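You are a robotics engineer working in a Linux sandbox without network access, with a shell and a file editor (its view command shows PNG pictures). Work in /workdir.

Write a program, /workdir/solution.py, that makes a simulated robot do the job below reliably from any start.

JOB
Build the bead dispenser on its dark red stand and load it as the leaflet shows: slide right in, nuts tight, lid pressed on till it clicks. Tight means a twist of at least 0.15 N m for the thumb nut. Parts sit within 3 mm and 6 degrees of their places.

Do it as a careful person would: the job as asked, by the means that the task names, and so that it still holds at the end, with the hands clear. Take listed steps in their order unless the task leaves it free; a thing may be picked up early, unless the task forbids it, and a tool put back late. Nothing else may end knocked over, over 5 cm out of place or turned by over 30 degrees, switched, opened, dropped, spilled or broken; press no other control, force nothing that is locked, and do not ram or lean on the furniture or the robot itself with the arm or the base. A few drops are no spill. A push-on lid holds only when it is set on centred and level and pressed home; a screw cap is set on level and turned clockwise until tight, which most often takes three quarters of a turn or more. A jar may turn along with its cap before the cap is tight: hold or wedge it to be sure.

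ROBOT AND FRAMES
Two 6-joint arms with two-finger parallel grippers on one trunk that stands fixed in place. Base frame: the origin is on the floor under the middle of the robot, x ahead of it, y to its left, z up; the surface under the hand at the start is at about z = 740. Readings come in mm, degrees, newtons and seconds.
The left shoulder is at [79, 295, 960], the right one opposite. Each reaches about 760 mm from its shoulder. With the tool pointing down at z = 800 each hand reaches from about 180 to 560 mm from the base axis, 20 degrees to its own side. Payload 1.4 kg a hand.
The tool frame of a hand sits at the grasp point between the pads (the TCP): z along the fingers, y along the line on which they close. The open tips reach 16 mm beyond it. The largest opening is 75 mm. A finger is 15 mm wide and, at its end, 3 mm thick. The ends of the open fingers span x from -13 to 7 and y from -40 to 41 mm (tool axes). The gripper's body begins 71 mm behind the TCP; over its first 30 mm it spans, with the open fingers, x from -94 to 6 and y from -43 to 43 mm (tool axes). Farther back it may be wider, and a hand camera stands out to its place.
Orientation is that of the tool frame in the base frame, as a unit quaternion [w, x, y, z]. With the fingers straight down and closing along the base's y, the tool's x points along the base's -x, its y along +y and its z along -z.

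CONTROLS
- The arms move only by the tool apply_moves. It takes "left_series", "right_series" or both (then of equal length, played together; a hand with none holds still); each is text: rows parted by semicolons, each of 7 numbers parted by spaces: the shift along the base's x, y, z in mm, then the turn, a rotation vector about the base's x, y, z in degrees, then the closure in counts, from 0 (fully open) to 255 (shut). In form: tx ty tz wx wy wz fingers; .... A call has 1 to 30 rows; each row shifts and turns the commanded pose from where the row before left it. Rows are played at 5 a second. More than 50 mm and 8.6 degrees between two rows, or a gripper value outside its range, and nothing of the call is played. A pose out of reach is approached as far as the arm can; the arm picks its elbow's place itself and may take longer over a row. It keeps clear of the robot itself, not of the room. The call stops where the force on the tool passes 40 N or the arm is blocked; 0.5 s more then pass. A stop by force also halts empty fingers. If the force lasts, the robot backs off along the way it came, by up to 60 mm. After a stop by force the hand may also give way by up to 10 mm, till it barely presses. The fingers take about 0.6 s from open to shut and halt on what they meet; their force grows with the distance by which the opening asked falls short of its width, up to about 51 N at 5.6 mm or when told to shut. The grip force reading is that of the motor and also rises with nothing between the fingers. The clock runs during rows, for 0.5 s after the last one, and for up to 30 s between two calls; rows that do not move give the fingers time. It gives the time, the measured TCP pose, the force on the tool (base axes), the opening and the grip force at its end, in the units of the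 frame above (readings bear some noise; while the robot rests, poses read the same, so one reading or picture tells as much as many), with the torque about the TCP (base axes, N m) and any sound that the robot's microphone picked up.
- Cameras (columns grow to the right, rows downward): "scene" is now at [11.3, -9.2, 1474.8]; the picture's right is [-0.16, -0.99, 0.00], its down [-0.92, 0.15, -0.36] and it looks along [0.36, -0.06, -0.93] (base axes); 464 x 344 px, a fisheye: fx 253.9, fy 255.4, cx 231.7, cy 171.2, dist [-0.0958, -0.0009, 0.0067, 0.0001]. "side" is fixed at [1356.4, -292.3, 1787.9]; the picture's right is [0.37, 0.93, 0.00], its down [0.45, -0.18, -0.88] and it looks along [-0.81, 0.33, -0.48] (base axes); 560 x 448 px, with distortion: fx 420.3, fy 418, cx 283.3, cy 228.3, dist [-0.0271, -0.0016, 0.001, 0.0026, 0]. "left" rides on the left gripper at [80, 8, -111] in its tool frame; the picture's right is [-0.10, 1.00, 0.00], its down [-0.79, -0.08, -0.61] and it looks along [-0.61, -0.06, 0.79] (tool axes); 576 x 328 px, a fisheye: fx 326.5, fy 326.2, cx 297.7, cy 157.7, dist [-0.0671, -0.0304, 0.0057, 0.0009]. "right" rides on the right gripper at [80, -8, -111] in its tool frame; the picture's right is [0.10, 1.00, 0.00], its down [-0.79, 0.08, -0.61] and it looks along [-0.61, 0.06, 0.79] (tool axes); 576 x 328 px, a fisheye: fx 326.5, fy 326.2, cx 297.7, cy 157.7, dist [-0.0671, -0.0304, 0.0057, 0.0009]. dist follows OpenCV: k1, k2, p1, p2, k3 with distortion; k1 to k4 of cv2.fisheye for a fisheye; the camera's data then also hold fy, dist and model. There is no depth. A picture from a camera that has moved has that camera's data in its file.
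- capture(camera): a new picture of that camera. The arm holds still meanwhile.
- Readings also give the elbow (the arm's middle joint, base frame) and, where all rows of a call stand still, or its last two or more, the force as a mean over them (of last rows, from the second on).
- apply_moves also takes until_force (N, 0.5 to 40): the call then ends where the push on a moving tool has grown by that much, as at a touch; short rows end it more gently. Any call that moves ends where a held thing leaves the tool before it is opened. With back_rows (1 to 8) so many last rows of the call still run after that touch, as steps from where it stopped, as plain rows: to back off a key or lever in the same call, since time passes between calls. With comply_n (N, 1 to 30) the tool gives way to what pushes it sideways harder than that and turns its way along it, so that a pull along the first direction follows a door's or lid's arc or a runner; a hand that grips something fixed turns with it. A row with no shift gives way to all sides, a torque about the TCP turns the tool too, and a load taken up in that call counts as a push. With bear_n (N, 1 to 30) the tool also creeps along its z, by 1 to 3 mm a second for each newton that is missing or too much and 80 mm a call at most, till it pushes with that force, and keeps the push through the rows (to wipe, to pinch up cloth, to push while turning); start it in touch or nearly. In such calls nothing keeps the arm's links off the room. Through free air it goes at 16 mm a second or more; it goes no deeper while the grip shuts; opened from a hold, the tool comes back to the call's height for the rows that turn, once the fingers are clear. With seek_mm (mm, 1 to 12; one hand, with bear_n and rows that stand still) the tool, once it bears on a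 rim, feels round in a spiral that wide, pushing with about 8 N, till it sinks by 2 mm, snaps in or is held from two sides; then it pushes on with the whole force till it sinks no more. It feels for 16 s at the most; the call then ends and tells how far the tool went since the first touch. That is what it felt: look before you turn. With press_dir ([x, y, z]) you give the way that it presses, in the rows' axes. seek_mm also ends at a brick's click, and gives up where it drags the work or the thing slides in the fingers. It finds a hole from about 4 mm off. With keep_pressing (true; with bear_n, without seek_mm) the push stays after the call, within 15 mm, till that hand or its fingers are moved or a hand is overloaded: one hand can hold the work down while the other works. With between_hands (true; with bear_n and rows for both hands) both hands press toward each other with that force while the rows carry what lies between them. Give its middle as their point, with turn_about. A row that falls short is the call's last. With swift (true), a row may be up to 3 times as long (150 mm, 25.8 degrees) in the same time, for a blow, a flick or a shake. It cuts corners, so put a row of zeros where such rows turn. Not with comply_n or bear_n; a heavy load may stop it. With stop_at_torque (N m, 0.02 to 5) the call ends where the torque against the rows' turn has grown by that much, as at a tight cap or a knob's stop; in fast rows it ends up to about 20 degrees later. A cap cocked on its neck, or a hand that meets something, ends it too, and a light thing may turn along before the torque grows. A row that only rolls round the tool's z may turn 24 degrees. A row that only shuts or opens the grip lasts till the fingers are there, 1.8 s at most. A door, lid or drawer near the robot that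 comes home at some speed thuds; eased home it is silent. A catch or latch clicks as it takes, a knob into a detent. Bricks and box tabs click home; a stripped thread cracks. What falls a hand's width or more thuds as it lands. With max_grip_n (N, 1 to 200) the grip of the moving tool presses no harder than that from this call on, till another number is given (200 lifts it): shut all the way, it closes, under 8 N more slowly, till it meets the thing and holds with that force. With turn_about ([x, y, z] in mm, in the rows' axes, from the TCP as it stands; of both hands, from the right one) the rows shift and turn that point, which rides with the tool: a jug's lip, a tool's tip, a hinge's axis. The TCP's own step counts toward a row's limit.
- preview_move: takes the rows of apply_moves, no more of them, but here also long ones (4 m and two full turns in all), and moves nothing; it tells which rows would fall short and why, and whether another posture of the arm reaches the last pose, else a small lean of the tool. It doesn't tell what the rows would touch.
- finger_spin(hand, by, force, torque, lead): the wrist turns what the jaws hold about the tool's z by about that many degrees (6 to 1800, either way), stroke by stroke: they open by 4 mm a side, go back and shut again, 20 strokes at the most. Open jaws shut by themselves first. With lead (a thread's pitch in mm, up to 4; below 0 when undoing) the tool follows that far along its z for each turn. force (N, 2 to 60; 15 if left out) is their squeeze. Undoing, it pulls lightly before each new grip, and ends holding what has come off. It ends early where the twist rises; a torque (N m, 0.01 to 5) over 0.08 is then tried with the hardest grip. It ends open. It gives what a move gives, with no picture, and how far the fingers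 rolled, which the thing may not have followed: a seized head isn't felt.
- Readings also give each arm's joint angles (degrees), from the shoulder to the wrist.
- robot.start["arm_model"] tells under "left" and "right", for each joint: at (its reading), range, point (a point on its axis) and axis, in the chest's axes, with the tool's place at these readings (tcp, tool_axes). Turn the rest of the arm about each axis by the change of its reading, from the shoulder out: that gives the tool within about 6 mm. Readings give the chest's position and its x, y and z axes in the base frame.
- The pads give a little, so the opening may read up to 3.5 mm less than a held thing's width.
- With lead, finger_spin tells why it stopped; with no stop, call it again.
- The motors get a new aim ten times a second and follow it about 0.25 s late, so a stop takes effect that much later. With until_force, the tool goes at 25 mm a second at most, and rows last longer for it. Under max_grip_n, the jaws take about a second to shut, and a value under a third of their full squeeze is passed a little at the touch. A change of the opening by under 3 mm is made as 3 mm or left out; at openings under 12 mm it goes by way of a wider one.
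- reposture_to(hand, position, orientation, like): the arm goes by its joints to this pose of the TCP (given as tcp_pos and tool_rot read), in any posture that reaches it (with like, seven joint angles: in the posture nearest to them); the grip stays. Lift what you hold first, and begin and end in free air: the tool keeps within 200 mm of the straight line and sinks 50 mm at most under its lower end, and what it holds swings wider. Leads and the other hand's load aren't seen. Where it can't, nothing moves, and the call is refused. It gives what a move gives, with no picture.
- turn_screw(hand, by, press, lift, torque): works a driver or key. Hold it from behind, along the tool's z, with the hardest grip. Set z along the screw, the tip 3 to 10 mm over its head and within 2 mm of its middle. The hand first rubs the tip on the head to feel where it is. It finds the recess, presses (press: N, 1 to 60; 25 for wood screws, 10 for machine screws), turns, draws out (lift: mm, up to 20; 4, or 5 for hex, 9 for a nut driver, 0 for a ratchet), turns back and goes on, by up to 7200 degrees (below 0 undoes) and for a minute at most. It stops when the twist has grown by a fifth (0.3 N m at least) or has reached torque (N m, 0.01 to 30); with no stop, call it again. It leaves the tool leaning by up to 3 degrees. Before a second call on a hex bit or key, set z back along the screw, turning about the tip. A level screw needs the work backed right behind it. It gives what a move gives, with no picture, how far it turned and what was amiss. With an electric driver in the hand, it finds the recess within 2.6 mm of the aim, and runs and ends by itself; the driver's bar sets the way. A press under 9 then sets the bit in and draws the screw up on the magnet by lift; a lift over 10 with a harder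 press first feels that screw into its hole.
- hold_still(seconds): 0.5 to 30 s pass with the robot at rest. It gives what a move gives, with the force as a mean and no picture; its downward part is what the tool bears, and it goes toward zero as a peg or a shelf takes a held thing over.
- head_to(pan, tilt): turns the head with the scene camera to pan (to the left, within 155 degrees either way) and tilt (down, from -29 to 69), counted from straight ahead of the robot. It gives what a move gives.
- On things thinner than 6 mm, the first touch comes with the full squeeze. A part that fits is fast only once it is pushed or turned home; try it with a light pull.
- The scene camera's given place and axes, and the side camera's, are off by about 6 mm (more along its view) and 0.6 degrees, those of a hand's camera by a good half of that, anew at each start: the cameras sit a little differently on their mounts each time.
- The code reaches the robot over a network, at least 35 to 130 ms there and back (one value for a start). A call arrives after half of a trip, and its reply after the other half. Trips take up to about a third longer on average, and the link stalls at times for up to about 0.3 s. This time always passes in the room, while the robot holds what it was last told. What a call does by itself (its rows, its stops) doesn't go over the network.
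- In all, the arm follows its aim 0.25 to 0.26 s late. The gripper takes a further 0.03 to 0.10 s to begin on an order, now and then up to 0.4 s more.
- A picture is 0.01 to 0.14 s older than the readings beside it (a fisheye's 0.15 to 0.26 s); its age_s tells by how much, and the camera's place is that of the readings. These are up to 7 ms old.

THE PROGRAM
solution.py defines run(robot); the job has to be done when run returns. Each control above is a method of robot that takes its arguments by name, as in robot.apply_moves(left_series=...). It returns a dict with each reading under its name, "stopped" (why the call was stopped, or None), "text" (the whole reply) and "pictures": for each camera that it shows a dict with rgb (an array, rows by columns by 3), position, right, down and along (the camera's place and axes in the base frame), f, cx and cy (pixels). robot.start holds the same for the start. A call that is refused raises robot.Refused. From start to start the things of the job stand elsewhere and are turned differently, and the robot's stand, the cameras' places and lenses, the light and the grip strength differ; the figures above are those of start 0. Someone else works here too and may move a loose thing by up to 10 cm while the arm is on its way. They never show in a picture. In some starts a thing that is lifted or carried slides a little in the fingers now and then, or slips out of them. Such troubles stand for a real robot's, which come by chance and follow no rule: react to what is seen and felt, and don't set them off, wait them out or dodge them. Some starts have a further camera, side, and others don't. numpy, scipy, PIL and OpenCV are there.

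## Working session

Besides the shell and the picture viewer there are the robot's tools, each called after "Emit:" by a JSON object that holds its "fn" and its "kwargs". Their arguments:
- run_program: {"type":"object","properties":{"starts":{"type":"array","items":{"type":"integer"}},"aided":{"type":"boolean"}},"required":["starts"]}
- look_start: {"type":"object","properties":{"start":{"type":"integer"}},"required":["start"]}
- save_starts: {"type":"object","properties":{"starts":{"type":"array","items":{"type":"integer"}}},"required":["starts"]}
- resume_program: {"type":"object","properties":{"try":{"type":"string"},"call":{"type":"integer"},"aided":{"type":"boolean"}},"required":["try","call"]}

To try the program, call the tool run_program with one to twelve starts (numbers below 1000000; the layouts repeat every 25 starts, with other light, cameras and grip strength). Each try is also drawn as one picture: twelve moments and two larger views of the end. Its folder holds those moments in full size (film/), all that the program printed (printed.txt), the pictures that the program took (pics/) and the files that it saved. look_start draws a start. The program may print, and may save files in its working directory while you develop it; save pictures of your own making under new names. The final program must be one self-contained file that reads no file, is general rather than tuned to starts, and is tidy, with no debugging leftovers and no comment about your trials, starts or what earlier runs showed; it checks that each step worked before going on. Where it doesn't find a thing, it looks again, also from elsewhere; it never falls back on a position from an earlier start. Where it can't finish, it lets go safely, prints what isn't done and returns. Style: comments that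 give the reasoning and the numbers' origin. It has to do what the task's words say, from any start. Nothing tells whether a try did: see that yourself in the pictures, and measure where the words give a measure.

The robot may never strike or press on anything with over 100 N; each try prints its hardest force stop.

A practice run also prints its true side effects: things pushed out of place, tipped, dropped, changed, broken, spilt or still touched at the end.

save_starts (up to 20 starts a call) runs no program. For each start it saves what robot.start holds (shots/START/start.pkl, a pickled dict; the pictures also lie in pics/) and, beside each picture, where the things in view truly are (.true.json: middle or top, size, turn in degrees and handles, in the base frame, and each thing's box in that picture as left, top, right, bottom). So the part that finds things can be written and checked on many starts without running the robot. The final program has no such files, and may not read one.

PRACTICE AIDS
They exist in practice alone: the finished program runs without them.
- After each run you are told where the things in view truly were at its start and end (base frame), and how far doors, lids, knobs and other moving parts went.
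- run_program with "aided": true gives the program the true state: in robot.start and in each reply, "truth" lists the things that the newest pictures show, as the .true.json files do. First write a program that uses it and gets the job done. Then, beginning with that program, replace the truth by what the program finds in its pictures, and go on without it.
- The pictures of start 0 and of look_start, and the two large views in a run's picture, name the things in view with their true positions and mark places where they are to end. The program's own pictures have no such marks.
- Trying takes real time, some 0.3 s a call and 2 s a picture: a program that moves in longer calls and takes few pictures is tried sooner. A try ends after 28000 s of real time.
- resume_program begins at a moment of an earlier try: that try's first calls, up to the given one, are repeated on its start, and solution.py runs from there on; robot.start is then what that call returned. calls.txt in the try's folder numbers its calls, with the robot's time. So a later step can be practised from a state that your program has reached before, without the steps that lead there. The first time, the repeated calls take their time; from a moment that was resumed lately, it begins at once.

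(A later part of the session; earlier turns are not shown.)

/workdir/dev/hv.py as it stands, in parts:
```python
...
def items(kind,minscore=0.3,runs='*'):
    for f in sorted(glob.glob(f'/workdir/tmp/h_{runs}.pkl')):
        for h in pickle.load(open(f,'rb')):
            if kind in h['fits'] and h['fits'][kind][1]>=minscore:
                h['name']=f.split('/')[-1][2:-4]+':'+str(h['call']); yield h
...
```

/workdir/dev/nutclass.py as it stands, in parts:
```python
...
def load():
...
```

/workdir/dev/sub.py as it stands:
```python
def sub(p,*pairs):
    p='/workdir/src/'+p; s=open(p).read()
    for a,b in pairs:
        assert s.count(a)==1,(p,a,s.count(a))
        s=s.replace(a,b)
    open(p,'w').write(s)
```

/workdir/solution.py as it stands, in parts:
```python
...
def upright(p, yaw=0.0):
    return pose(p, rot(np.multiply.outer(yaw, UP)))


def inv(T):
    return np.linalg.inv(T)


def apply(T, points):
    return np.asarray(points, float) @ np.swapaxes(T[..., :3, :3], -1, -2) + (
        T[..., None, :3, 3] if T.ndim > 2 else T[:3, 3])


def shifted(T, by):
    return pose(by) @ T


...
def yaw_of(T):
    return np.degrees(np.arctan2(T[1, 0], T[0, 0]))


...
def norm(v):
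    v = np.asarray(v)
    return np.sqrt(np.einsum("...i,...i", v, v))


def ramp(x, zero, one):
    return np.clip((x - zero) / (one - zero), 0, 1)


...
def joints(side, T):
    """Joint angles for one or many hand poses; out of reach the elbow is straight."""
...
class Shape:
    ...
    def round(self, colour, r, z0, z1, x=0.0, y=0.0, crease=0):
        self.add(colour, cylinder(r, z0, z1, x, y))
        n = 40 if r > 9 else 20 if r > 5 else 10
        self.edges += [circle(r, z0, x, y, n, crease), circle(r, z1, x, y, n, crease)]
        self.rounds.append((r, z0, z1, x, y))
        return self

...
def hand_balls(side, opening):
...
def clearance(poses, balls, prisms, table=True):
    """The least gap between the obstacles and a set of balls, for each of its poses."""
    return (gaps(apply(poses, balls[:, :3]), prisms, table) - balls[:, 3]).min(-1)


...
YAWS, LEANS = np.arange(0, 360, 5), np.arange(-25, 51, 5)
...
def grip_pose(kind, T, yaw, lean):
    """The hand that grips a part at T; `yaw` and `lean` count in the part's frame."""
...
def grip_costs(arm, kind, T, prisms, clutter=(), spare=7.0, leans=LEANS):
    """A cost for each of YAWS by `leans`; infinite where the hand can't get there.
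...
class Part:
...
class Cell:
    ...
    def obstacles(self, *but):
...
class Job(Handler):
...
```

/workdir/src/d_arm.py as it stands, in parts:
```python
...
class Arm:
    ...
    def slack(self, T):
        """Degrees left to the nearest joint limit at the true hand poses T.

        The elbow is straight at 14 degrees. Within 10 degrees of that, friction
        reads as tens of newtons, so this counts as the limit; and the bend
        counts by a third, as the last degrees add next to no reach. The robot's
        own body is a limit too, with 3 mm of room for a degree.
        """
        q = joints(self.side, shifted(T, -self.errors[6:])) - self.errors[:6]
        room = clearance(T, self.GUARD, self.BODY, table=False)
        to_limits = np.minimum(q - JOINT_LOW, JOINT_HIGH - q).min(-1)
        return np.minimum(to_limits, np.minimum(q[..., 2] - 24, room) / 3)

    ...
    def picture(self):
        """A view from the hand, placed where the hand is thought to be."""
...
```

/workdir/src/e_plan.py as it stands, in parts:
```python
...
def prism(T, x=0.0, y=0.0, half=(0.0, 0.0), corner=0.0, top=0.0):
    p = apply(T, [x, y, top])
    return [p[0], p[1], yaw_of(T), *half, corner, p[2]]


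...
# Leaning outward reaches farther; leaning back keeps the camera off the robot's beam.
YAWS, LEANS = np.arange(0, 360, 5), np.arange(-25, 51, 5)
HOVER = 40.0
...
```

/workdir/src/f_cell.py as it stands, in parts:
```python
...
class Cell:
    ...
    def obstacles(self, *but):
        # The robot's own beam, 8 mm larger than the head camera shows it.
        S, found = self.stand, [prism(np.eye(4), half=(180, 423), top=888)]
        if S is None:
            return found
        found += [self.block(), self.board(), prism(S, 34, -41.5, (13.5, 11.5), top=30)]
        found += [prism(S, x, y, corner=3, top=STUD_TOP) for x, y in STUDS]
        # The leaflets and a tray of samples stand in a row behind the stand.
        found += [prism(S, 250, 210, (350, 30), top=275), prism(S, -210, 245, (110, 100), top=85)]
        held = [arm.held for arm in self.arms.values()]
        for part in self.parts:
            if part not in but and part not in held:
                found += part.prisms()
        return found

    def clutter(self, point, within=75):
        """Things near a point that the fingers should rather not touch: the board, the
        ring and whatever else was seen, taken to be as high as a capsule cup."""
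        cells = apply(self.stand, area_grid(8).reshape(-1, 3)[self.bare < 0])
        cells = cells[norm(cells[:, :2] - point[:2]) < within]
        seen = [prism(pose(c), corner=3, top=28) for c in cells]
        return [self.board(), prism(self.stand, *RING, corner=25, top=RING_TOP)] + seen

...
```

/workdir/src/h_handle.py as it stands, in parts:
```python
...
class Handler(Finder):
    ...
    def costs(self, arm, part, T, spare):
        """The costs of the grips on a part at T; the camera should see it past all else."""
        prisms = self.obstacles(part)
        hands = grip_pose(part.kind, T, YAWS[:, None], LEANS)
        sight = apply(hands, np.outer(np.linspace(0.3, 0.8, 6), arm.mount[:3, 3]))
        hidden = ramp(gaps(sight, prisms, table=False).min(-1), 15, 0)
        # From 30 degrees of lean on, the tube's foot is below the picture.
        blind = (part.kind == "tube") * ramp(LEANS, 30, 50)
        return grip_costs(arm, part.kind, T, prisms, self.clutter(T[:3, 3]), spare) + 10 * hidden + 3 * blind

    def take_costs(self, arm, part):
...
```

Emit:
{"fn": "run_program", "kwargs": {"starts": [106,108,109,110,111,112], "aided": true}}

```text
start 106: the program ran to its end; ended at 1008 s after 665 calls; force stops 0; side effects: none; picture: runs/032_start106/film.png
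truly, at the start (base frame, mm): dispenser slide middle [459.0, 402.0, 759.0], turned -57.0 degrees; dispenser cover middle [602.0, 404.0, 750.0], turned 3.0 degrees; dispenser tube middle [623.0, 4.0, 781.0], turned 101.0 degrees; catch cup middle [621.0, -98.0, 749.0], turned -79.0 degrees; gumball bead middle [488.0, 43.0, 750.0], turned 149.0 degrees; gumball bead middle [381.0, -11.0, 750.0], turned 134.0 degrees; gumball bead middle [435.0, -143.0, 750.0], turned -100.0 degrees; thumb nut middle [329.0, 240.0, 747.0], turned -69.0 degrees; thumb nut middle [520.0, 286.0, 747.0], turned -145.0 degrees; dispenser lid middle [556.0, -52.0, 746.0], turned -81.0 degrees; capsule cup middle [535.0, -348.0, 754.0], turned -90.0 degrees; puffy flower charm middle [594.0, -435.0, 746.0], turned -60.0 degrees; capsule cup middle [580.0, -275.0, 754.0], turned -90.0 degrees; capsule cup middle [615.0, -350.0, 754.0], turned -90.0 degrees; puffy heart charm middle [605.0, -500.0, 746.0], turned -85.0 degrees; puffy butterfly charm middle [601.0, -560.0, 746.0], turned -78.0 degrees
truly, at the end (base frame, mm): dispenser slide middle [555.0, 112.0, 819.0], turned -90.0 degrees; dispenser cover middle [556.0, 130.0, 832.0], turned -90.0 degrees; dispenser tube middle [556.0, 129.0, 868.0], turned 101.0 degrees; catch cup middle [479.0, 97.0, 753.0], turned -104.0 degrees; gumball bead middle [557.0, 130.0, 830.0], turned 21.0 degrees; gumball bead middle [555.0, 129.0, 849.0], turned -85.0 degrees; thumb nut middle [527.0, 175.0, 834.0], turned 37.0 degrees; thumb nut middle [583.0, 85.0, 834.0], turned -123.0 degrees; dispenser lid middle [556.0, 129.0, 910.0], turned -82.0 degrees

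start 108: the program ran to its end; ended at 471 s after 260 calls; force stops 0; side effects: none; picture: runs/032_start108/film.png
truly, at the start (base frame, mm): dispenser slide middle [129.0, 524.0, 759.0], turned 173.0 degrees; dispenser cover middle [177.0, 650.0, 750.0], turned 146.0 degrees; dispenser tube middle [573.0, 166.0, 781.0], turned 178.0 degrees; catch cup middle [689.0, 303.0, 749.0], turned -8.0 degrees; gumball bead middle [333.0, 437.0, 754.0], turned -18.0 degrees; gumball bead middle [410.0, 225.0, 750.0], turned 8.0 degrees; gumball bead middle [524.0, 242.0, 764.0], turned -45.0 degrees; thumb nut middle [210.0, 339.0, 747.0], turned 149.0 degrees; thumb nut middle [295.0, 528.0, 747.0], turned -50.0 degrees; dispenser lid middle [596.0, 316.0, 746.0], turned 99.0 degrees; bead rest middle [489.0, 277.0, 747.0], turned -45.0 degrees; dispenser leaflet middle [697.0, 504.0, 873.0], turned -44.0 degrees
truly, at the end (base frame, mm): dispenser slide middle [419.0, 437.0, 819.0], turned -45.0 degrees; dispenser cover middle [407.0, 450.0, 832.0], turned 135.0 degrees; dispenser tube middle [573.0, 166.0, 781.0], turned 178.0 degrees; catch cup middle [689.0, 303.0, 749.0], turned -8.0 degrees; gumball bead middle [333.0, 437.0, 754.0], turned -18.0 degrees; gumball bead middle [410.0, 225.0, 750.0], turned 8.0 degrees; gumball bead middle [524.0, 242.0, 764.0], turned -45.0 degrees; thumb nut middle [210.0, 339.0, 747.0], turned 149.0 degrees; thumb nut middle [458.0, 437.0, 834.0], turned -87.0 degrees; dispenser lid middle [596.0, 316.0, 746.0], turned 99.0 degrees; finished sample tray middle [434.0, 774.0, 782.0], turned 135.0 degrees

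start 109: the program ran to its end; ended at 1063 s after 684 calls; force stops 0; side effects: none; picture: runs/032_start109/film.png
truly, at the start (base frame, mm): dispenser slide middle [623.0, -14.0, 759.0], turned -27.0 degrees; dispenser cover middle [741.0, -208.0, 750.0], turned 107.0 degrees; dispenser tube middle [395.0, -518.0, 781.0], turned 140.0 degrees; catch cup middle [238.0, -474.0, 749.0], turned -43.0 degrees; gumball bead middle [345.0, -313.0, 750.0], turned -81.0 degrees; gumball bead middle [371.0, -387.0, 762.0], turned 147.0 degrees; gumball bead middle [355.0, -431.0, 764.0], turned -133.0 degrees; thumb nut middle [440.0, -93.0, 747.0], turned 97.0 degrees; thumb nut middle [579.0, -206.0, 747.0], turned -157.0 degrees; dispenser lid middle [490.0, -439.0, 746.0], turned 141.0 degrees; bead rest middle [388.0, -394.0, 747.0], turned -133.0 degrees; capsule cup middle [286.0, -605.0, 754.0], turned -135.0 degrees; capsule cup middle [203.0, -624.0, 754.0], turned -135.0 degrees; capsule cup middle [258.0, -682.0, 754.0], turned -135.0 degrees; dispenser leaflet middle [632.0, -580.0, 873.0], turned -137.0 degrees
truly, at the end (base frame, mm): dispenser slide middle [543.0, -313.0, 819.0], turned -135.0 degrees; dispenser cover middle [555.0, -301.0, 832.0], turned 45.0 degrees; dispenser tube middle [555.0, -301.0, 868.0], turned 150.0 degrees; catch cup middle [478.0, -271.0, 753.0], turned 28.0 degrees; gumball bead middle [557.0, -300.0, 810.0], turned 24.0 degrees; gumball bead middle [556.0, -301.0, 849.0], turned -89.0 degrees; gumball bead middle [554.0, -301.0, 830.0], turned -48.0 degrees; thumb nut middle [543.0, -352.0, 834.0], turned 68.0 degrees; thumb nut middle [567.0, -249.0, 834.0], turned -73.0 degrees; dispenser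 lid middle [555.0, -301.0, 910.0], turned 138.0 degrees; capsule cup middle [203.0, -624.0, 754.0], turned -135.0 degrees; capsule cup middle [286.0, -605.0, 754.0], turned -135.0 degrees; capsule cup middle [258.0, -682.0, 754.0], turned -135.0 degrees; puffy flower charm middle [184.0, -728.0, 746.0], turned -105.0 degrees; bead rest middle [389.0, -395.0, 747.0], turned -132.0 degrees; puffy heart charm middle [145.0, -781.0, 746.0], turned -130.0 degrees

start 110: the program ran to its end; ended at 1109 s after 690 calls; force stops 0; side effects: none; picture: runs/032_start110/film.png
truly, at the start (base frame, mm): dispenser slide middle [403.0, 335.0, 759.0], turned -70.0 degrees; dispenser cover middle [542.0, 357.0, 750.0], turned 144.0 degrees; dispenser tube middle [467.0, -332.0, 781.0], turned -23.0 degrees; catch cup middle [649.0, -118.0, 749.0], turned 152.0 degrees; gumball bead middle [502.0, -32.0, 754.0], turned -79.0 degrees; gumball bead middle [536.0, -67.0, 750.0], turned 84.0 degrees; gumball bead middle [519.0, -221.0, 750.0], turned -85.0 degrees; thumb nut middle [501.0, 169.0, 747.0], turned 91.0 degrees; thumb nut middle [550.0, 250.0, 747.0], turned -96.0 degrees; dispenser lid middle [604.0, -236.0, 746.0], turned -167.0 degrees; bead rest middle [475.0, -155.0, 747.0], turned -90.0 degrees; capsule cup middle [580.0, -375.0, 754.0], turned -90.0 degrees
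truly, at the end (base frame, mm): dispenser slide middle [555.0, 12.0, 819.0], turned -90.0 degrees; dispenser cover middle [555.0, 29.0, 832.0], turned 90.0 degrees; dispenser tube middle [555.0, 29.0, 868.0], turned -24.0 degrees; catch cup middle [480.0, -4.0, 753.0], turned 122.0 degrees; gumball bead middle [554.0, 32.0, 810.0], turned 53.0 degrees; gumball bead middle [555.0, 30.0, 849.0], turned 39.0 degrees; gumball bead middle [556.0, 28.0, 830.0], turned -52.0 degrees; thumb nut middle [583.0, -15.0, 834.0], turned -13.0 degrees; thumb nut middle [527.0, 75.0, 834.0], turned 156.0 degrees; dispenser lid middle [555.0, 29.0, 910.0], turned -167.0 degrees; capsule cup middle [535.0, -448.0, 754.0], turned -90.0 degrees

start 111: the program ran to its end; ended at 1086 s after 700 calls; force stops 0; side effects: none; picture: runs/032_start111/film.png
truly, at the start (base frame, mm): dispenser slide middle [246.0, 282.0, 759.0], turned 113.0 degrees; dispenser cover middle [540.0, 387.0, 750.0], turned 144.0 degrees; dispenser tube middle [519.0, -116.0, 781.0], turned 117.0 degrees; catch cup middle [601.0, 206.0, 749.0], turned -123.0 degrees; gumball bead middle [527.0, 26.0, 750.0], turned -160.0 degrees; gumball bead middle [374.0, -7.0, 750.0], turned -124.0 degrees; gumball bead middle [489.0, -58.0, 750.0], turned 174.0 degrees; thumb nut middle [340.0, 160.0, 747.0], turned -156.0 degrees; thumb nut middle [398.0, 269.0, 747.0], turned 140.0 degrees; dispenser lid middle [548.0, 1.0, 746.0], turned -143.0 degrees; bead rest middle [433.0, -7.0, 747.0], turned -90.0 degrees; capsule cup middle [530.0, -225.0, 754.0], turned -90.0 degrees; capsule cup middle [485.0, -298.0, 754.0], turned -90.0 degrees
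truly, at the end (base frame, mm): dispenser slide middle [505.0, 161.0, 819.0], turned -90.0 degrees; dispenser cover middle [504.0, 179.0, 832.0], turned 90.0 degrees; dispenser tube middle [505.0, 179.0, 868.0], turned 122.0 degrees; catch cup middle [430.0, 146.0, 753.0], turned 0.0 degrees; gumball bead middle [504.0, 178.0, 830.0], turned 157.0 degrees; gumball bead middle [506.0, 180.0, 849.0], turned 82.0 degrees; thumb nut middle [533.0, 135.0, 834.0], turned 178.0 degrees; thumb nut middle [477.0, 225.0, 834.0], turned 69.0 degrees; dispenser lid middle [505.0, 179.0, 910.0], turned 168.0 degrees

start 112: the program ran to its end; ended at 1146 s after 751 calls; force stops 0; side effects: none; picture: runs/032_start112/film.png
truly, at the start (base frame, mm): dispenser slide middle [356.0, 352.0, 759.0], turned -95.0 degrees; dispenser cover middle [546.0, 367.0, 750.0], turned -93.0 degrees; dispenser tube middle [602.0, -13.0, 781.0], turned 174.0 degrees; catch cup middle [589.0, -118.0, 749.0], turned 169.0 degrees; gumball bead middle [507.0, 33.0, 750.0], turned 19.0 degrees; gumball bead middle [358.0, -74.0, 750.0], turned 10.0 degrees; gumball bead middle [397.0, -117.0, 750.0], turned 141.0 degrees; thumb nut middle [339.0, 161.0, 747.0], turned -45.0 degrees; thumb nut middle [499.0, 244.0, 747.0], turned -101.0 degrees; dispenser lid middle [530.0, 1.0, 746.0], turned -158.0 degrees; capsule cup middle [485.0, -348.0, 754.0], turned -90.0 degrees; puffy flower charm middle [544.0, -435.0, 746.0], turned -60.0 degrees; capsule cup middle [530.0, -275.0, 754.0], turned -90.0 degrees; capsule cup middle [565.0, -350.0, 754.0], turned -90.0 degrees; puffy heart charm middle [555.0, -500.0, 746.0], turned -85.0 degrees; bead rest middle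 [423.0, -46.0, 747.0], turned -83.0 degrees
truly, at the end (base frame, mm): dispenser slide middle [505.0, 112.0, 819.0], turned -90.0 degrees; dispenser cover middle [506.0, 129.0, 832.0], turned 91.0 degrees; dispenser tube middle [506.0, 129.0, 868.0], turned -131.0 degrees; catch cup middle [430.0, 96.0, 753.0], turned 140.0 degrees; gumball bead middle [505.0, 129.0, 849.0], turned -48.0 degrees; thumb nut middle [533.0, 85.0, 834.0], turned -70.0 degrees; thumb nut middle [477.0, 175.0, 834.0], turned -132.0 degrees; dispenser lid middle [506.0, 129.0, 910.0], turned 87.0 degrees; capsule cup middle [485.0, -348.0, 754.0], turned -90.0 degrees; puffy butterfly charm middle [551.0, -560.0, 746.0], turned -78.0 degrees
```

```bash
cd /workdir; python3 dev/brief.py runs/032_*
```

```text
== runs/032_start106
slide: l7.0/35 peck2 c0.92 | cover: l6.1/30 peck1 c0.67 | nut 1: l9.6/35 peck1 c0.78 T(l50) 6.2t,3h | nut 2: l3.3/0 peck1 c0.79 T(l20) 6.1t,3h | catch cup: r7.0/35 peck1 c0.78 | tube: l14.8/45 peck1 c0.4 | bead 1: l4.3/0 c0.69 | bead 2: l6.7/10 c0.67 | bead 3: l7.8/30 c0.68 | count of the beads: pile0.85 | lid: l9.6/40 F2.5 peck1 F5.6 c0.85 <Done: the dispenser is built and loaded.>
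== runs/032_start108
slide: l2.1/0 peck1 c0.94 | cover: l0.2/0 peck1 c0.77 | nut 1: l2.8/0 peck1 c0.77 T(l0) 6.1t,3h | nut 2: <Stopped (no hand can take the nut to its place). Not done: nut 2, catc>
== runs/032_start109
slide: r11.5/50 <slide: it slipped out of the fingers> r12.0/50 peck1 c0.96 | cover: ASIDE r9.6/0 r12.5/50 peck1 c0.71 | nut 1: r2.8/0 peck1 c0.9 T(r10) 6.2t,3h | nut 2: r4.4/0 peck1 c0.76 T(r25) 6.1t,3h | catch cup: r6.0/-20 peck1 c0.88 | tube: r4.6/20 wide peck1 c0.61 | bead 1: r3.4/0 c0.67 | bead 2: r5.1/0 c0.65 | bead 3: r5.3/0 c0.69 | count of the beads: pile0.84 | lid: r6.6/25 <lid: it isn't where it was> r6.6/25 F6.4 peck1 F9.8 c0.79 <Done: the dispenser is built and loaded.>
== runs/032_start110
slide: l9.0/45 peck2 c0.96 | cover: l7.1/35 peck1 c0.72 | nut 1: r11.5/45 peck2 c0.7 T(r50) 6.1t,3h | nut 2: l7.6/25 peck1 c0.93 T(l35) 6.1t,3h | catch cup: ASIDE r19.8/40 r7.4/35 peck1 c0.71 | tube: r10.8/35 wide peck1 c0.69 | bead 1: l5.3/0 c0.62 | bead 2: r5.3/0 c0.69 | bead 3: r9.3/40 c0.66 | count of the beads: pile0.81 | lid: r10.5/40 F3.8 peck1 F13.5 c0.79 <Done: the dispenser is built and loaded.>
== runs/032_start111
slide: l1.9/0 peck2 c1.0 | cover: l0.2/0 peck2 c0.84 | nut 1: l3.7/0 peck1 c0.79 T(l20) 6.1t,3h | nut 2: l2.8/0 peck1 c0.89 T(l0) 6.2t,3h | catch cup: l10.9/25 <cup: the hand can't get down to it> l12.2/30 <cup: the hand can't get down to it> l12.9/-15 peck1 c0.86 | tube: ASIDE r1.2/0 l1.2/0 peck1 c0.76 | bead 1: l2.9/0 c0.8 | bead 2: l5.1/20 c0.83 | bead 3: l5.4/25 c0.77 | count of the beads: pile0.98 | lid: l7.2/25 F-1.2 peck1 F11.4 c0.63 <Done: the dispenser is built and loaded.>
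== runs/032_start112
slide: l2.0/0 peck1 c0.94 | cover: l0.2/0 peck1 c0.72 | nut 1: l7.4/-10 wide peck1 c0.83 T(l30) 6.1t,3h | nut 2: l2.8/0 peck1 c0.83 T(l0) 6.1t,3h | catch cup: r6.0/30 peck1 c0.63 | tube: l12.9/40 peck1 c0.56 | bead 1: l3.4/0 c0.87 | bead 2: r6.4/0 c0.59 | bead 3: r14.6/40 c0.64 | count of the beads: pile0.37 | lid: l9.4/-20 F1.9 peck1 F4.6 peck1 F2.2 peck1 F4.7 peck1 F1.8 peck1 F2.3 peck1 F8.9 c0.58 <Done: the dispenser is built and loaded.>
```

```bash
cd /workdir; head -40 runs/032_start108/out.txt | cut -c1-220 | grep -v "low\|refit"; tail -5 runs/032_start108/out.txt | cut -c1-200; ls -d runs/*start8 runs/*start33 runs/*start58 runs/*start83 2>/dev/null; python3 dev/brief.py runs/*_start8 2>/dev/null; cat dev/mc.py; ls tmp/prep
```

```text
stand 0.8394199645487446 (array([392.84, 446.53, 736.97]), np.float64(-45.218539926192896)) #4
left mount [-0.64  3.86 -2.07  0.03  0.04 -0.15] off [  0.42   0.01   0.12   1.09  -1.24   3.55 -10.4    5.13   0.04] #10
right mount [-4.16  1.08 -1.18 -0.06 -0.01  0.01] off [ -0.69   0.79   0.14  -1.52   0.34   0.27 -27.15  -3.23  -2.18] #18
  cand cover [(np.float64(0.65), array([160., 650., 742.]), 0), (np.float64(0.2), array([200., 623., 741.]), 0), (np.float64(0.12), array([124., 675., 741.]), 0)] #36
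  cand slide [(np.float64(0.85), array([114., 522., 742.]), 0), (np.float64(0.54), array([151., 518., 741.]), 0), (np.float64(0.35), array([ 82., 526., 741.]), 0)] #36
  cand rest [(np.float64(0.64), array([475., 273., 739.]), 0), (np.float64(0.43), array([447., 301., 739.]), 0), (np.float64(0.39), array([492., 256., 740.]), 0)] #36
  cand lid [(np.float64(0.72), array([581., 313., 740.]), 0)] #36
  cand cup [(np.float64(0.79), array([675., 300., 740.]), 0), (np.float64(0.21), array([719.,  90., 740.]), 0)] #36
  cand bead [(np.float64(0.9), array([393., 222., 740.]), 0), (np.float64(0.89), array([319., 435., 744.]), 0), (np.float64(0.86), array([507., 239., 751.]), 0)] #36
  cand nut [(np.float64(0.61), array([195., 337., 739.]), 0), (np.float64(0.55), array([279., 527., 740.]), 0), (np.float64(0.1), array([779., 133., 739.]), 0)] #36
  cand tube [(np.float64(0.5), array([556., 164., 740.]), 0), (np.float64(0.15), array([174., 488., 740.]), 0), (np.float64(0.12), array([395., 331., 740.]), 0)] #36
STEP slide 81.7 #36
TAKE slide left 2.1 0 310 [114.04 522.37 742.16] #36
  closed 14.3 [-0.7  -0.   -0.61] #45
   held 0.9 75 [-0.68  1.3   0.75  1.1  -0.18 -0.12] anchor 0.0 0 #47
  sight 88 [59.74 -5.56 40.    0.    0.    0.  ] #47
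   held 0.91 65 [ 0.24  0.33  0.4   0.35  0.18 -0.32] anchor 0.85 95 #50
   held 0.93 59 [ 0.02 -0.06 -0.32 -0.09 -0.36  0.08] anchor 0.9 94 #52
   held 0.93 74 [-0.11 -0.12 -0.04 -0.28  0.18 -0.07] anchor 0.89 119 #56
  line [ 0.57  0.71  0.25 -0.57  0.2  -0.29]  #56
   held 0.91 73 [ 0.1   0.12  0.09  0.08  0.02 -0.13] anchor 0.88 121 #62
  line [ 0.77  0.64  0.61  0.1  -0.1   0.09]  #62
   held 0.94 72 [ 0.05  0.06  0.04  0.05  0.01 -0.01] anchor 0.83 123 #64
  line [ 0.72  0.37  0.96  0.   -0.28  0.1 ]  #64
   held 0.92 63 [-0.08 -0.08 -0.21 -0.49  0.18 -0.2 ] anchor 0.89 133 #72
  PECK [0. 0.] False at [-0.37 -0.11 -5.82] [-0.4, -0.4, 0.1]  #72
  left slide 0.94 98 [ 0.19 -0.05  0.35 -0.62  0.46 -0.24]  #79
STEP cover 143.3 #79
TAKE cover left 0.2 0 0 [160.06 649.63 742.25] #79
     tq 60 0.61 20.2 #256
  turn 60 6.1 3 20.2 [-0.34, 0.11, 0.61] [7.0, 2.9, 1.0]  #256
STEP nut 2 467.7 #259
Stopped (no hand can take the nut to its place). Not done: nut 2, catch cup, tube, bead 1, bead 2, bead 3, count of the beads, lid #259
cpu 21.975501566 #260
runs/012_start8
runs/024_start8
runs/029_start8
== runs/012_start8
prep: cmount
== runs/024_start8
slide: l1.1/0 <slide: it isn't where it was> l0.0/0 peck1 c0.98 | cover: l0.2/0 peck1 c0.76 | nut 1: l2.8/0 peck1 c0.78 T(l0) 6.2t,3h | nut 2: l13.6/-25 peck1 c0.85 T(l0) 6.1t,3h | catch cup: l8.2/40 peck1 c0.76 | tube: l2.7/0 wide peck1 c0.68 | bead 1: l1.0/0 c0.78 | bead 2: l2.9/0 c0.69 | bead 3: l6.9/40 c0.81 | count of the beads: pile0.76 | lid: l3.4/0 F7.9 peck1 F12.3 c0.77 <Done: the dispenser is built and loaded.>
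== runs/029_start8
prep: l0.0/0 LAG LAG LAG
"""mc.py SEED N : feasibility of displaced parts."""
import os; os.environ["OPENBLAS_NUM_THREADS"]="1"
import sys,types,pickle,glob,numpy as np,io,contextlib
np.set_printoptions(precision=0,suppress=True,linewidth=200)
new=types.ModuleType('new'); exec(open('/workdir/solution.py').read(),new.__dict__)
rng=np.random.default_rng(int(sys.argv[1])); files=sorted(glob.glob('/workdir/tmp/prep/*.pkl')); order=['slide','cover','nut','cup','tube','bead','lid']
bad=0;N=int(sys.argv[2])
for it in range(N):
    f=files[rng.integers(len(files))]; d=pickle.load(open(f,'rb'))
    J=new.Job(types.SimpleNamespace(start=d['start'])); J.stand=d['stand']; J.bare=d['bare']
    for s in J.arms: J.arms[s].errors=d['err'][s]
    k=order[rng.integers(7)]
    J.parts=[new.Part(a,T) for a,T in d['parts'] if a=='rest' or order.index(a)>=order.index(k)]
    for a,T in (('cover',J.on_stand(0,0,81.7)),('tube',J.on_stand(0,0,87.7)),('cup',J.on_stand(*new.RING,4))):
        if order.index(a)<order.index(k): p=new.Part(a,T); p.done=True; J.parts.append(p)
    ps=[p for p in J.parts if p.kind==k]; p=ps[rng.integers(len(ps))]; T0=p.T
    for _ in range(100):
        a=rng.uniform(0,2*np.pi); T=new.upright([*(T0[:2,3]+rng.uniform(50,100)*np.array([np.cos(a),np.sin(a)])),740],new.yaw_of(T0)+rng.uniform(-20,20))
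        b=p.balls()
        if (new.gaps(new.apply(T,b[:,:3]*[1,1,0]+[0,0,1]),J.obstacles(p)+J.clutter(T[:3,3]),table=False)-b[:,3]).min()>5: break
    p.T=T
    g={'slide':[J.on_stand(22,0,60)],'cover':[J.on_stand(0,0,81.7,y) for y in (0,180)],'nut':[J.on_stand(45,28,87.7)],'cup':[J.on_stand(*new.RING,4)],'tube':[J.on_stand(0,0,87.7)],'bead':[J.on_stand(0,0,172)],'lid':[J.on_stand(0,0,164)]}[k]
    c=J.plan(p,g).cost
    if c>25:
        c2=J.plan_aside(p,g).cost
        if c2>30:
            free=min(new.grip_costs(a,k,T,[]).min() for a in J.arms.values())
            way=[o.kind for o in J.in_the_way(p,g)]
            bad+=1; print(os.path.basename(f),k,T0[:2,3],T[:2,3],'stand',new.apply(new.inv(J.stand),T[:3,3])[:2],round(c,1),round(c2,1),'free',round(free,1),'r',min(new.radius(s,T[:3,3]) for s in J.arms).round(),way,flush=True)
print(bad,'of',N)
020_start0.pkl
020_start10.pkl
020_start11.pkl
020_start15.pkl
020_start18.pkl
020_start7.pkl
021_start19.pkl
024_start1.pkl
024_start11.pkl
024_start12.pkl
024_start4.pkl
024_start6.pkl
024_start8.pkl
026_start38.pkl
026_start44.pkl
026_start50.pkl
026_start55.pkl
026_start57.pkl
026_start64.pkl
027_start52.pkl
027_start53.pkl
027_start59.pkl
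027_start60.pkl
027_start63.pkl
027_start65.pkl
```

View /workdir/runs/032_start108/film.png

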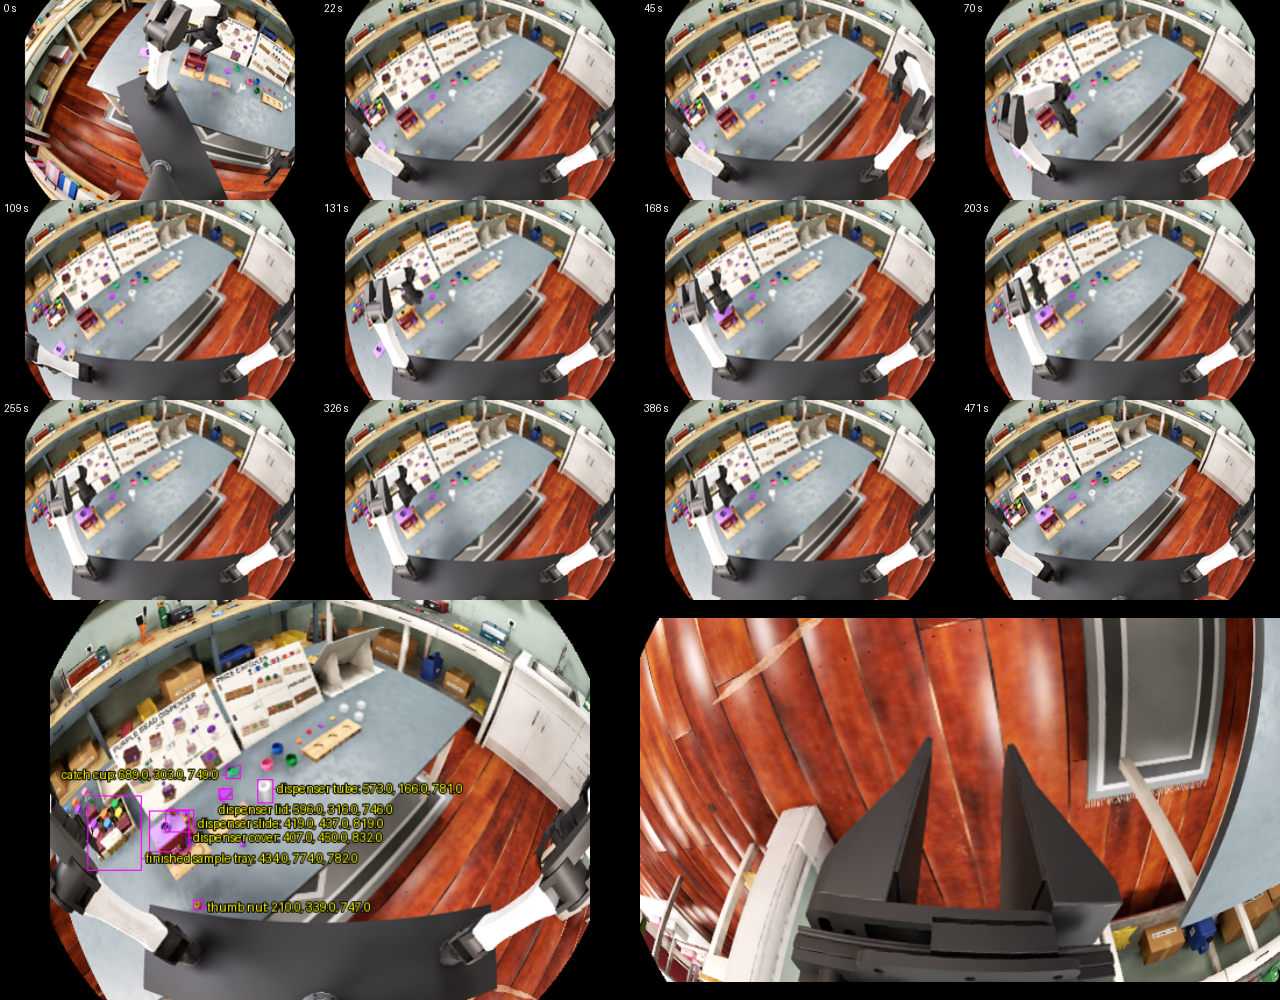

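```bash
cd /workdir; cat > /tmp/t1.py <<'EOF'
import os; os.environ["OPENBLAS_NUM_THREADS"]="1"
import sys,types,pickle,glob,numpy as np
np.set_printoptions(precision=0,suppress=True,linewidth=220)
new=types.ModuleType('new'); exec(open('/workdir/solution.py').read(),new.__dict__)
d=pickle.load(open('/workdir/tmp/prep/024_start8.pkl','rb'))
J=new.Job(types.SimpleNamespace(start=d['start'])); J.stand=new.upright([392.84,446.53,740],-45.2); J.bare=d['bare']
print(d['stand'][:3,3],d['err'],[(k,T[:3,3]) for k,T in d['parts'] if k=='nut'])
J.arms['left'].errors=np.array([0.42,0.01,0.12,1.09,-1.24,3.55,-10.4,5.13,0.04]); J.arms['right'].errors=np.array([-0.69,0.79,0.14,-1.52,0.34,0.27,-27.15,-3.23,-2.18])
T=new.upright([195,337,740]); p=new.Part('nut',T); J.parts=[p]
L=np.arange(-60,61,5)
for s,a in J.arms.items():
    H=new.grip_pose('nut',T,new.YAWS[:,None],L)
    q=new.joints(s,new.shifted(H,-a.errors[6:]))-a.errors[:6]
    jl=np.minimum(q-new.JOINT_LOW,new.JOINT_HIGH-q).min(-1); el=(q[...,2]-24)/3
    body=new.clearance(H,a.GUARD,a.BODY,table=False)/3
    body2=new.clearance(new.shifted(H,-a.errors[6:]),a.GUARD,a.BODY,table=False)/3
    b=new.hand_balls(s,36); beam=new.clearance(H,b,J.obstacles(p)[:1],table=False)
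    beam2=new.clearance(new.shifted(H,-a.errors[6:]),b,J.obstacles(p)[:1],table=False)
    print(s,'leans',L)
    ok=(jl>1)&(el>1)
    print(' joints ok',ok.sum(0)); print(' +body',(ok&(body>1)).sum(0)); print(' +beam',(ok&(body>1)&(beam>0.5)).sum(0))
    print(' +body2',(ok&(body2>1)).sum(0)); print(' +beam2',(ok&(body2>1)&(beam2>0.5)).sum(0))
    print(' cost',new.grip_costs(a,'nut',T,J.obstacles(p),leans=L).min(0))
EOF
python3 /tmp/t1.py; python3 - <<'EOF'
import json,glob,re,numpy as np
TS=json.load(open('/workdir/tmp/true_stands.json'))
import pickle
for f in sorted(glob.glob('/workdir/tmp/prep/*.pkl')):
    d=pickle.load(open(f,'rb')); S=d['stand'][:2,3]
    t=min(TS,key=lambda t:np.linalg.norm(np.subtract(t[:2],S)))
    print(f[-16:],(S-t[:2]).round(),d['err']['left'][6:8].round(),d['err']['right'][6:8].round())
EOF
```

```text
[409.22 456.58 740.  ] {'left': array([ 0.02, -0.27,  0.34,  1.25, -1.12,  2.72,  9.79, 12.96, -1.28]), 'right': array([ -1.35,   0.53,   0.13,  -1.32,   0.03,   0.01, -16.27,  10.36,  -1.81])} [('nut', array([298.4 , 536.98, 740.36])), ('nut', array([210.95, 347.25, 739.01]))]
left leans [-60 -55 -50 -45 -40 -35 -30 -25 -20 -15 -10  -5   0   5  10  15  20  25  30  35  40  45  50  55  60]
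 joints ok [70 71 65 60 58 56 54 54 54 54 54 55 53 51 49 46 44 27 21 16 13 10  9  6  3]
 +body [25 25 25 25 23 23 21 21 19 17 13  1  0  0  0  0  0  0  0  0  0  0  0  0  0]
 +beam [7 7 7 7 7 2 0 0 0 0 0 0 0 0 0 0 0 0 0 0 0 0 0 0 0]
 +body2 [28 27 27 27 25 25 23 23 21 21 19 15  0  0  0  0  0  0  0  0  0  0  0  0  0]
 +beam2 [28 27 27 27 25 25  7  0  0  0  0  0  0  0  0  0  0  0  0  0  0  0  0  0  0]
 cost [ inf  inf  inf  inf  inf 9.03  inf  inf  inf  inf  inf  inf  inf  inf  inf  inf  inf  inf  inf  inf  inf  inf  inf  inf  inf]
right leans [-60 -55 -50 -45 -40 -35 -30 -25 -20 -15 -10  -5   0   5  10  15  20  25  30  35  40  45  50  55  60]
 joints ok [ 0  0  0  0  0  0  0  0  0  0  0  0  0  0  0  0  0  0  0  0  0 11 15 17 19]
 +body [0 0 0 0 0 0 0 0 0 0 0 0 0 0 0 0 0 0 0 0 0 0 0 0 0]
 +beam [0 0 0 0 0 0 0 0 0 0 0 0 0 0 0 0 0 0 0 0 0 0 0 0 0]
 +body2 [0 0 0 0 0 0 0 0 0 0 0 0 0 0 0 0 0 0 0 0 0 0 0 0 2]
 +beam2 [0 0 0 0 0 0 0 0 0 0 0 0 0 0 0 0 0 0 0 0 0 0 0 0 2]
 cost [inf inf inf inf inf inf inf inf inf inf inf inf inf inf inf inf inf inf inf inf inf inf inf inf inf]
p/020_start0.pkl [14. -2.] [22. -3.] [36. -6.]
/020_start10.pkl [-11.  -6.] [-22.  -9.] [  8. -12.]
/020_start11.pkl [10. 11.] [22. 14.] [17.  9.]
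/020_start15.pkl [-3. 11.] [-7. 11.] [12. -4.]
/020_start18.pkl [-3. 14.] [-4. 19.] [-2. 11.]
p/020_start7.pkl [13.  5.] [17.  3.] [20. -2.]
/021_start19.pkl [3. 7.] [18. -1.] [19. -1.]
p/024_start1.pkl [-3. -7.] [  3. -13.] [-13. -12.]
/024_start11.pkl [10. 11.] [22. 14.] [ 9. 14.]
/024_start12.pkl [ 9. 11.] [7. 7.] [10.  4.]
p/024_start4.pkl [ -23. -146.] [-9. -2.] [26. -4.]
p/024_start6.pkl [  9. -11.] [  1. -18.] [ 22. -18.]
p/024_start8.pkl [-46. 227.] [10. 13.] [-16.  10.]
/026_start38.pkl [11. -2.] [15. -2.] [ 5. -5.]
/026_start44.pkl [ 6. -0.] [23. -1.] [13.  0.]
/026_start50.pkl [-3. -3.] [6. 2.] [8. 1.]
/026_start55.pkl [ 2. 10.] [-6.  7.] [10.  8.]
/026_start57.pkl [ 0. -5.] [ 6. -3.] [ 4. -7.]
/026_start64.pkl [2. 2.] [ 6. -1.] [-12.  -5.]
/027_start52.pkl [-2.  1.] [7. 7.] [-0. -4.]
/027_start53.pkl [ 3. -4.] [15. -1.] [-16.   0.]
/027_start59.pkl [145.  71.] [-7. -4.] [11. -0.]
/027_start60.pkl [-3. -4.] [-12.  -3.] [ 8. -0.]
/027_start63.pkl [15.  5.] [21.  8.] [10.  4.]
/027_start65.pkl [5. 5.] [0. 8.] [18. -6.]
```

```bash
cd /workdir; cat > /tmp/e.py <<'EOF'
from sub import sub
sub('d_arm.py',
('''        q = joints(self.side, shifted(T, -self.errors[6:])) - self.errors[:6]
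        room = clearance(T, self.GUARD, self.BODY, table=False)
''','''        T = shifted(T, -self.errors[6:])
        q, room = joints(self.side, T) - self.errors[:6], clearance(T, self.GUARD, self.BODY, table=False)
'''))
sub('f_cell.py',
('''        # The robot's own beam, 8 mm larger than the head camera shows it.
        S, found = self.stand, [prism(np.eye(4), half=(180, 423), top=888)]
''','''        # The robot's own beam, 8 mm larger than the head camera shows it. All places count
        # from the stand's first sighting, so the beam is shifted as the arms' bases are.
        shift = np.mean([arm.errors[6:8] for arm in self.arms.values()], 0)
        S, found = self.stand, [prism(np.eye(4), *shift, (180, 423), top=888)]
'''))
sub('e_plan.py',
('''np.arange(-25, 51, 5)''','''np.arange(-35, 51, 5)'''))
sub('h_handle.py',
('''        # From 30 degrees of lean on, the tube's foot is below the picture.
        blind = (part.kind == "tube") * ramp(LEANS, 30, 50)
        return grip_costs(arm, part.kind, T, prisms, self.clutter(T[:3, 3]), spare) + 10 * hidden + 3 * blind
''','''        # From 30 degrees of lean on, the tube's foot is below the picture. Leaning back by
        # over 25, the camera looks almost level and can't tell how far off things are.
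        blind = 3 * (part.kind == "tube") * ramp(LEANS, 30, 50) + 15 * (LEANS < -25)
        return grip_costs(arm, part.kind, T, prisms, self.clutter(T[:3, 3]), spare) + 10 * hidden + blind
'''))
EOF
cd dev; PYTHONPATH=. python3 /tmp/e.py; cd ..; ./build.sh dev; cat tmp/true_stands.json | head -c 1200; echo; ls shots/0 shots/0/pics; cat > /tmp/t2.py <<'EOF'
import os; os.environ["OPENBLAS_NUM_THREADS"]="1"
import sys,types,pickle,glob,numpy as np
np.set_printoptions(precision=0,suppress=True,linewidth=220)
new=types.ModuleType('new'); exec(open('/workdir/solution.py').read(),new.__dict__)
seen={}
for f in sorted(glob.glob('/workdir/tmp/prep/*.pkl')):
    n=int(f.split('start')[1][:-4])%25; seen[n]=pickle.load(open(f,'rb'))
print(sorted(seen))
for n,d in sorted(seen.items()):
    S=d['stand']; print(n,S[:2,3],round(new.yaw_of(S)),' '.join(f"{k[:3]}{new.apply(new.inv(S),T[:3,3])[:2].round().astype(int).tolist()}".replace(' ','') for k,T in d['parts'] if k not in('rest','bead')))
EOF
python3 /tmp/t2.py
```

```text
2310 solution.py
[[505, 79.5, -90], [413.3, -371.7, -135], [505, 129.5, -90], [505, 181, -90], [555, 129.5, -90], [555, 29.5, -90], [505, -20.5, -90], [455, -120.5, -90], [455, -70.5, -90], [455, -20.5, -90], [455, 29.5, -90], [455, 79.5, -90], [455, 129.5, -90], [455, 179.5, -90], [455, 229.5, -90], [505, -120.5, -90], [505, -70.5, -90], [505, 29.5, -90], [505, 229.5, -90], [555, -120.5, -90], [555, -70.5, -90], [555, -20.5, -90], [555, 79.5, -90], [555, 179.5, -90], [555, 229.5, -90], [605, -120.5, -90], [605, -70.5, -90], [605, -20.5, -90], [605, 29.5, -90], [605, 79.5, -90], [605, 129.5, -90], [605, 179.5, -90], [605, 229.5, -90]]
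shots/0:
pics
start.pkl

shots/0/pics:
000_left.json
000_left.png
000_left.true.json
000_right.json
000_right.png
000_right.true.json
000_scene.json
000_scene.png
000_scene.true.json
000_side.json
000_side.png
000_side.true.json
[0, 1, 2, 3, 4, 5, 6, 7, 8, 9, 10, 11, 12, 13, 14, 15, 18, 19]
0 [501.85  76.57] -90 sli[-329,-67] lid[256,-58] nut[-171,-27] nut[-98,-79] cov[-150,-181] cup[6,97] tub[319,5]
1 [551.95 222.26] -90 cov[16,-205] sli[-196,-108] lid[92,108] nut[-110,-91] tub[109,-235] cup[201,-205] nut[-51,96]
2 [603.06 -19.19] -90 cov[-293,36] sli[-238,-158] lid[140,28] cup[327,-31] nut[-117,77] nut[-180,-113] tub[187,-78]
3 [557.75  25.95] -90 cov[-153,74] sli[-248,-153] cup[116,-250] nut[-188,-37] nut[-24,-142] tub[137,-2] lid[302,-65]
4 [ 532.21 -266.85] -135 sli[-253,-94] lid[91,94] cup[-128,-134] nut[-120,54] nut[-125,-43] tub[174,91] cov[-24,95]
5 [506.64 -10.07] -90 cov[-207,56] sli[-225,-135] lid[197,28] cup[2,-170] nut[-104,103] nut[-152,-48] tub[-52,94]
6 [564.1  118.81] -90 cov[-274,46] sli[-271,-97] lid[180,-7] cup[229,66] nut[-111,-226] nut[-156,-34] tub[125,60]
7 [605.04 124.41] -91 cov[-220,54] sli[-281,-87] lid[271,-19] cup[127,27] nut[-110,-127] nut[-110,-209] tub[365,-42]
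8 [409.22 456.58] -45 cov[-305,-20] sli[-250,-146] lid[226,37] cup[301,94] nut[-135,-23] nut[-61,-218] tub[318,-81]
9 [ 558.78 -301.17] -135 cov[-197,66] sli[-251,-155] lid[144,52] cup[347,-102] nut[-63,-231] nut[-81,-52] tub[267,40]
10 [552.34  25.97] -91 cov[-327,-19] sli[-305,-157] lid[269,45] cup[150,92] nut[-141,-58] nut[-220,-11] tub[363,-88]
11 [514.89 192.22] -90 cov[-207,33] sli[-101,-262] lid[179,43] cup[-26,97] nut[-90,-107] nut[20,-165] tub[299,12]
12 [514.1 140.6] -90 cov[-239,40] sli[-222,-154] lid[129,17] cup[246,77] nut[-115,-7] nut[-31,-170] tub[143,98]
13 [519.9  186.02] -90 cov[-324,63] sli[-179,-107] lid[109,103] cup[277,-1] nut[-192,-23] nut[-113,98] tub[22,-122]
14 [507.13  81.5 ] -90 cov[-160,47] sli[-267,-217] lid[191,91] cup[54,96] nut[-139,-176] nut[-51,-179] tub[334,-179]
15 [559.58 134.39] -90 cov[-211,39] sli[-83,-213] lid[107,70] cup[330,-50] nut[-83,103] nut[-115,-48] tub[349,-117]
18 [551.61 193.22] -90 cov[-294,6] sli[-300,-195] lid[215,83] cup[326,31] nut[-63,-196] nut[-130,6] tub[330,-43]
19 [561.45 129.39] -90 cov[-230,27] sli[-162,-116] lid[174,-5] cup[166,103] nut[-46,-169] nut[-120,32] tub[245,72]
```

```bash
cd /workdir; cat > /tmp/t3.py <<'EOF'
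import os; os.environ["OPENBLAS_NUM_THREADS"]="1"
import sys,types,pickle,glob,numpy as np
new=types.ModuleType('new'); exec(open('/workdir/solution.py').read(),new.__dict__)
d=pickle.load(open('/workdir/tmp/prep/024_start8.pkl','rb'))
J=new.Job(types.SimpleNamespace(start=d['start']))
beam=J.obstacles()
for kind in ('nut','tube','cup'):
    print(kind,'rows y from 760 to 0 step -40; cols x 100..800 step 20')
    for y in range(760,-1,-40):
        row=''
        for x in range(100,801,20):
            c=min(new.grip_costs(a,kind,new.upright([x,y,740]),beam).min() for a in J.arms.values())
            row+='#' if not np.isfinite(c) else '+' if c>10 else str(int(c))
        print(f'{y:4d} {row}')
EOF
python3 /tmp/t3.py
```

```text
nut rows y from 760 to 0 step -40; cols x 100..800 step 20
 760 000000000011222333344568############
 720 00000000000001122333344578##########
 680 000000000000000012233334468+########
 640 0000000000000000001223334457+#######
 600 000000000000000000012233334579######
 560 000000000000000000000122333457+#####
 520 1111000000000000000000122334468#####
 480 55543200000000000000000222334568####
 440 ####8320000000000000000122333457####
 400 #####6310000000000000000122334579###
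 360 #####6320000000000000000122334468###
 320 #####6320000000000000000122334468###
 280 #####6320000000000000000122334468###
 240 #####6320000000000000000122334468###
 200 #####6320000000000000000122334579###
 160 #####632000000000000000122333457####
 120 #####632000000000000000222334568####
  80 #####63200000000000000122334468#####
  40 #####6320000000000000122333457+#####
   0 #####6320000000000012233334579######
tube rows y from 760 to 0 step -40; cols x 100..800 step 20
 760 000000000122233333445567############
 720 0000000000001122333344556+##########
 680 000000000000000122333344557#########
 640 0000000000000000012233334556########
 600 00000000000000000001223334456#######
 560 000000000000000000001223334456######
 520 0000000000000000000001223334557#####
 480 2221000000000000000000122334456+####
 440 ####4000000000000000000222334457####
 400 ####+000000000000000000122334456####
 360 #####100000000000000000122333456+###
 320 #####2000000000000000000222334557###
 280 #####2000000000000000000222334557###
 240 #####100000000000000000122333456+###
 200 #####000000000000000000122334456####
 160 #####000000000000000000222334457####
 120 #####00000000000000000122334456+####
  80 #####00000000000000001223334557#####
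  40 #####0000000000000001223334456######
   0 #####000000000000001223334456#######
cup rows y from 760 to 0 step -40; cols x 100..800 step 20
 760 000000000011223333344556############
 720 00000000000001222333344557##########
 680 000000000000000012233334456+########
 640 0000000000000000001223334456+#######
 600 000000000000000000012233344568######
 560 000000000000000000000122334456+#####
 520 1111000000000000000000122334456#####
 480 55542100000000000000000222334557####
 440 ####7310000000000000000122333456####
 400 #####4310000000000000000122334557###
 360 #####4320000000000000000122334457###
 320 #####4320000000000000000122334456###
 280 #####4320000000000000000122334456###
 240 #####4320000000000000000122334457###
 200 #####4320000000000000000122334557###
 160 #####432000000000000000122333456####
 120 #####432000000000000000222334557####
  80 #####43200000000000000122334456#####
  40 #####4320000000000000122334456+#####
   0 #####4320000000000012233344568######
```

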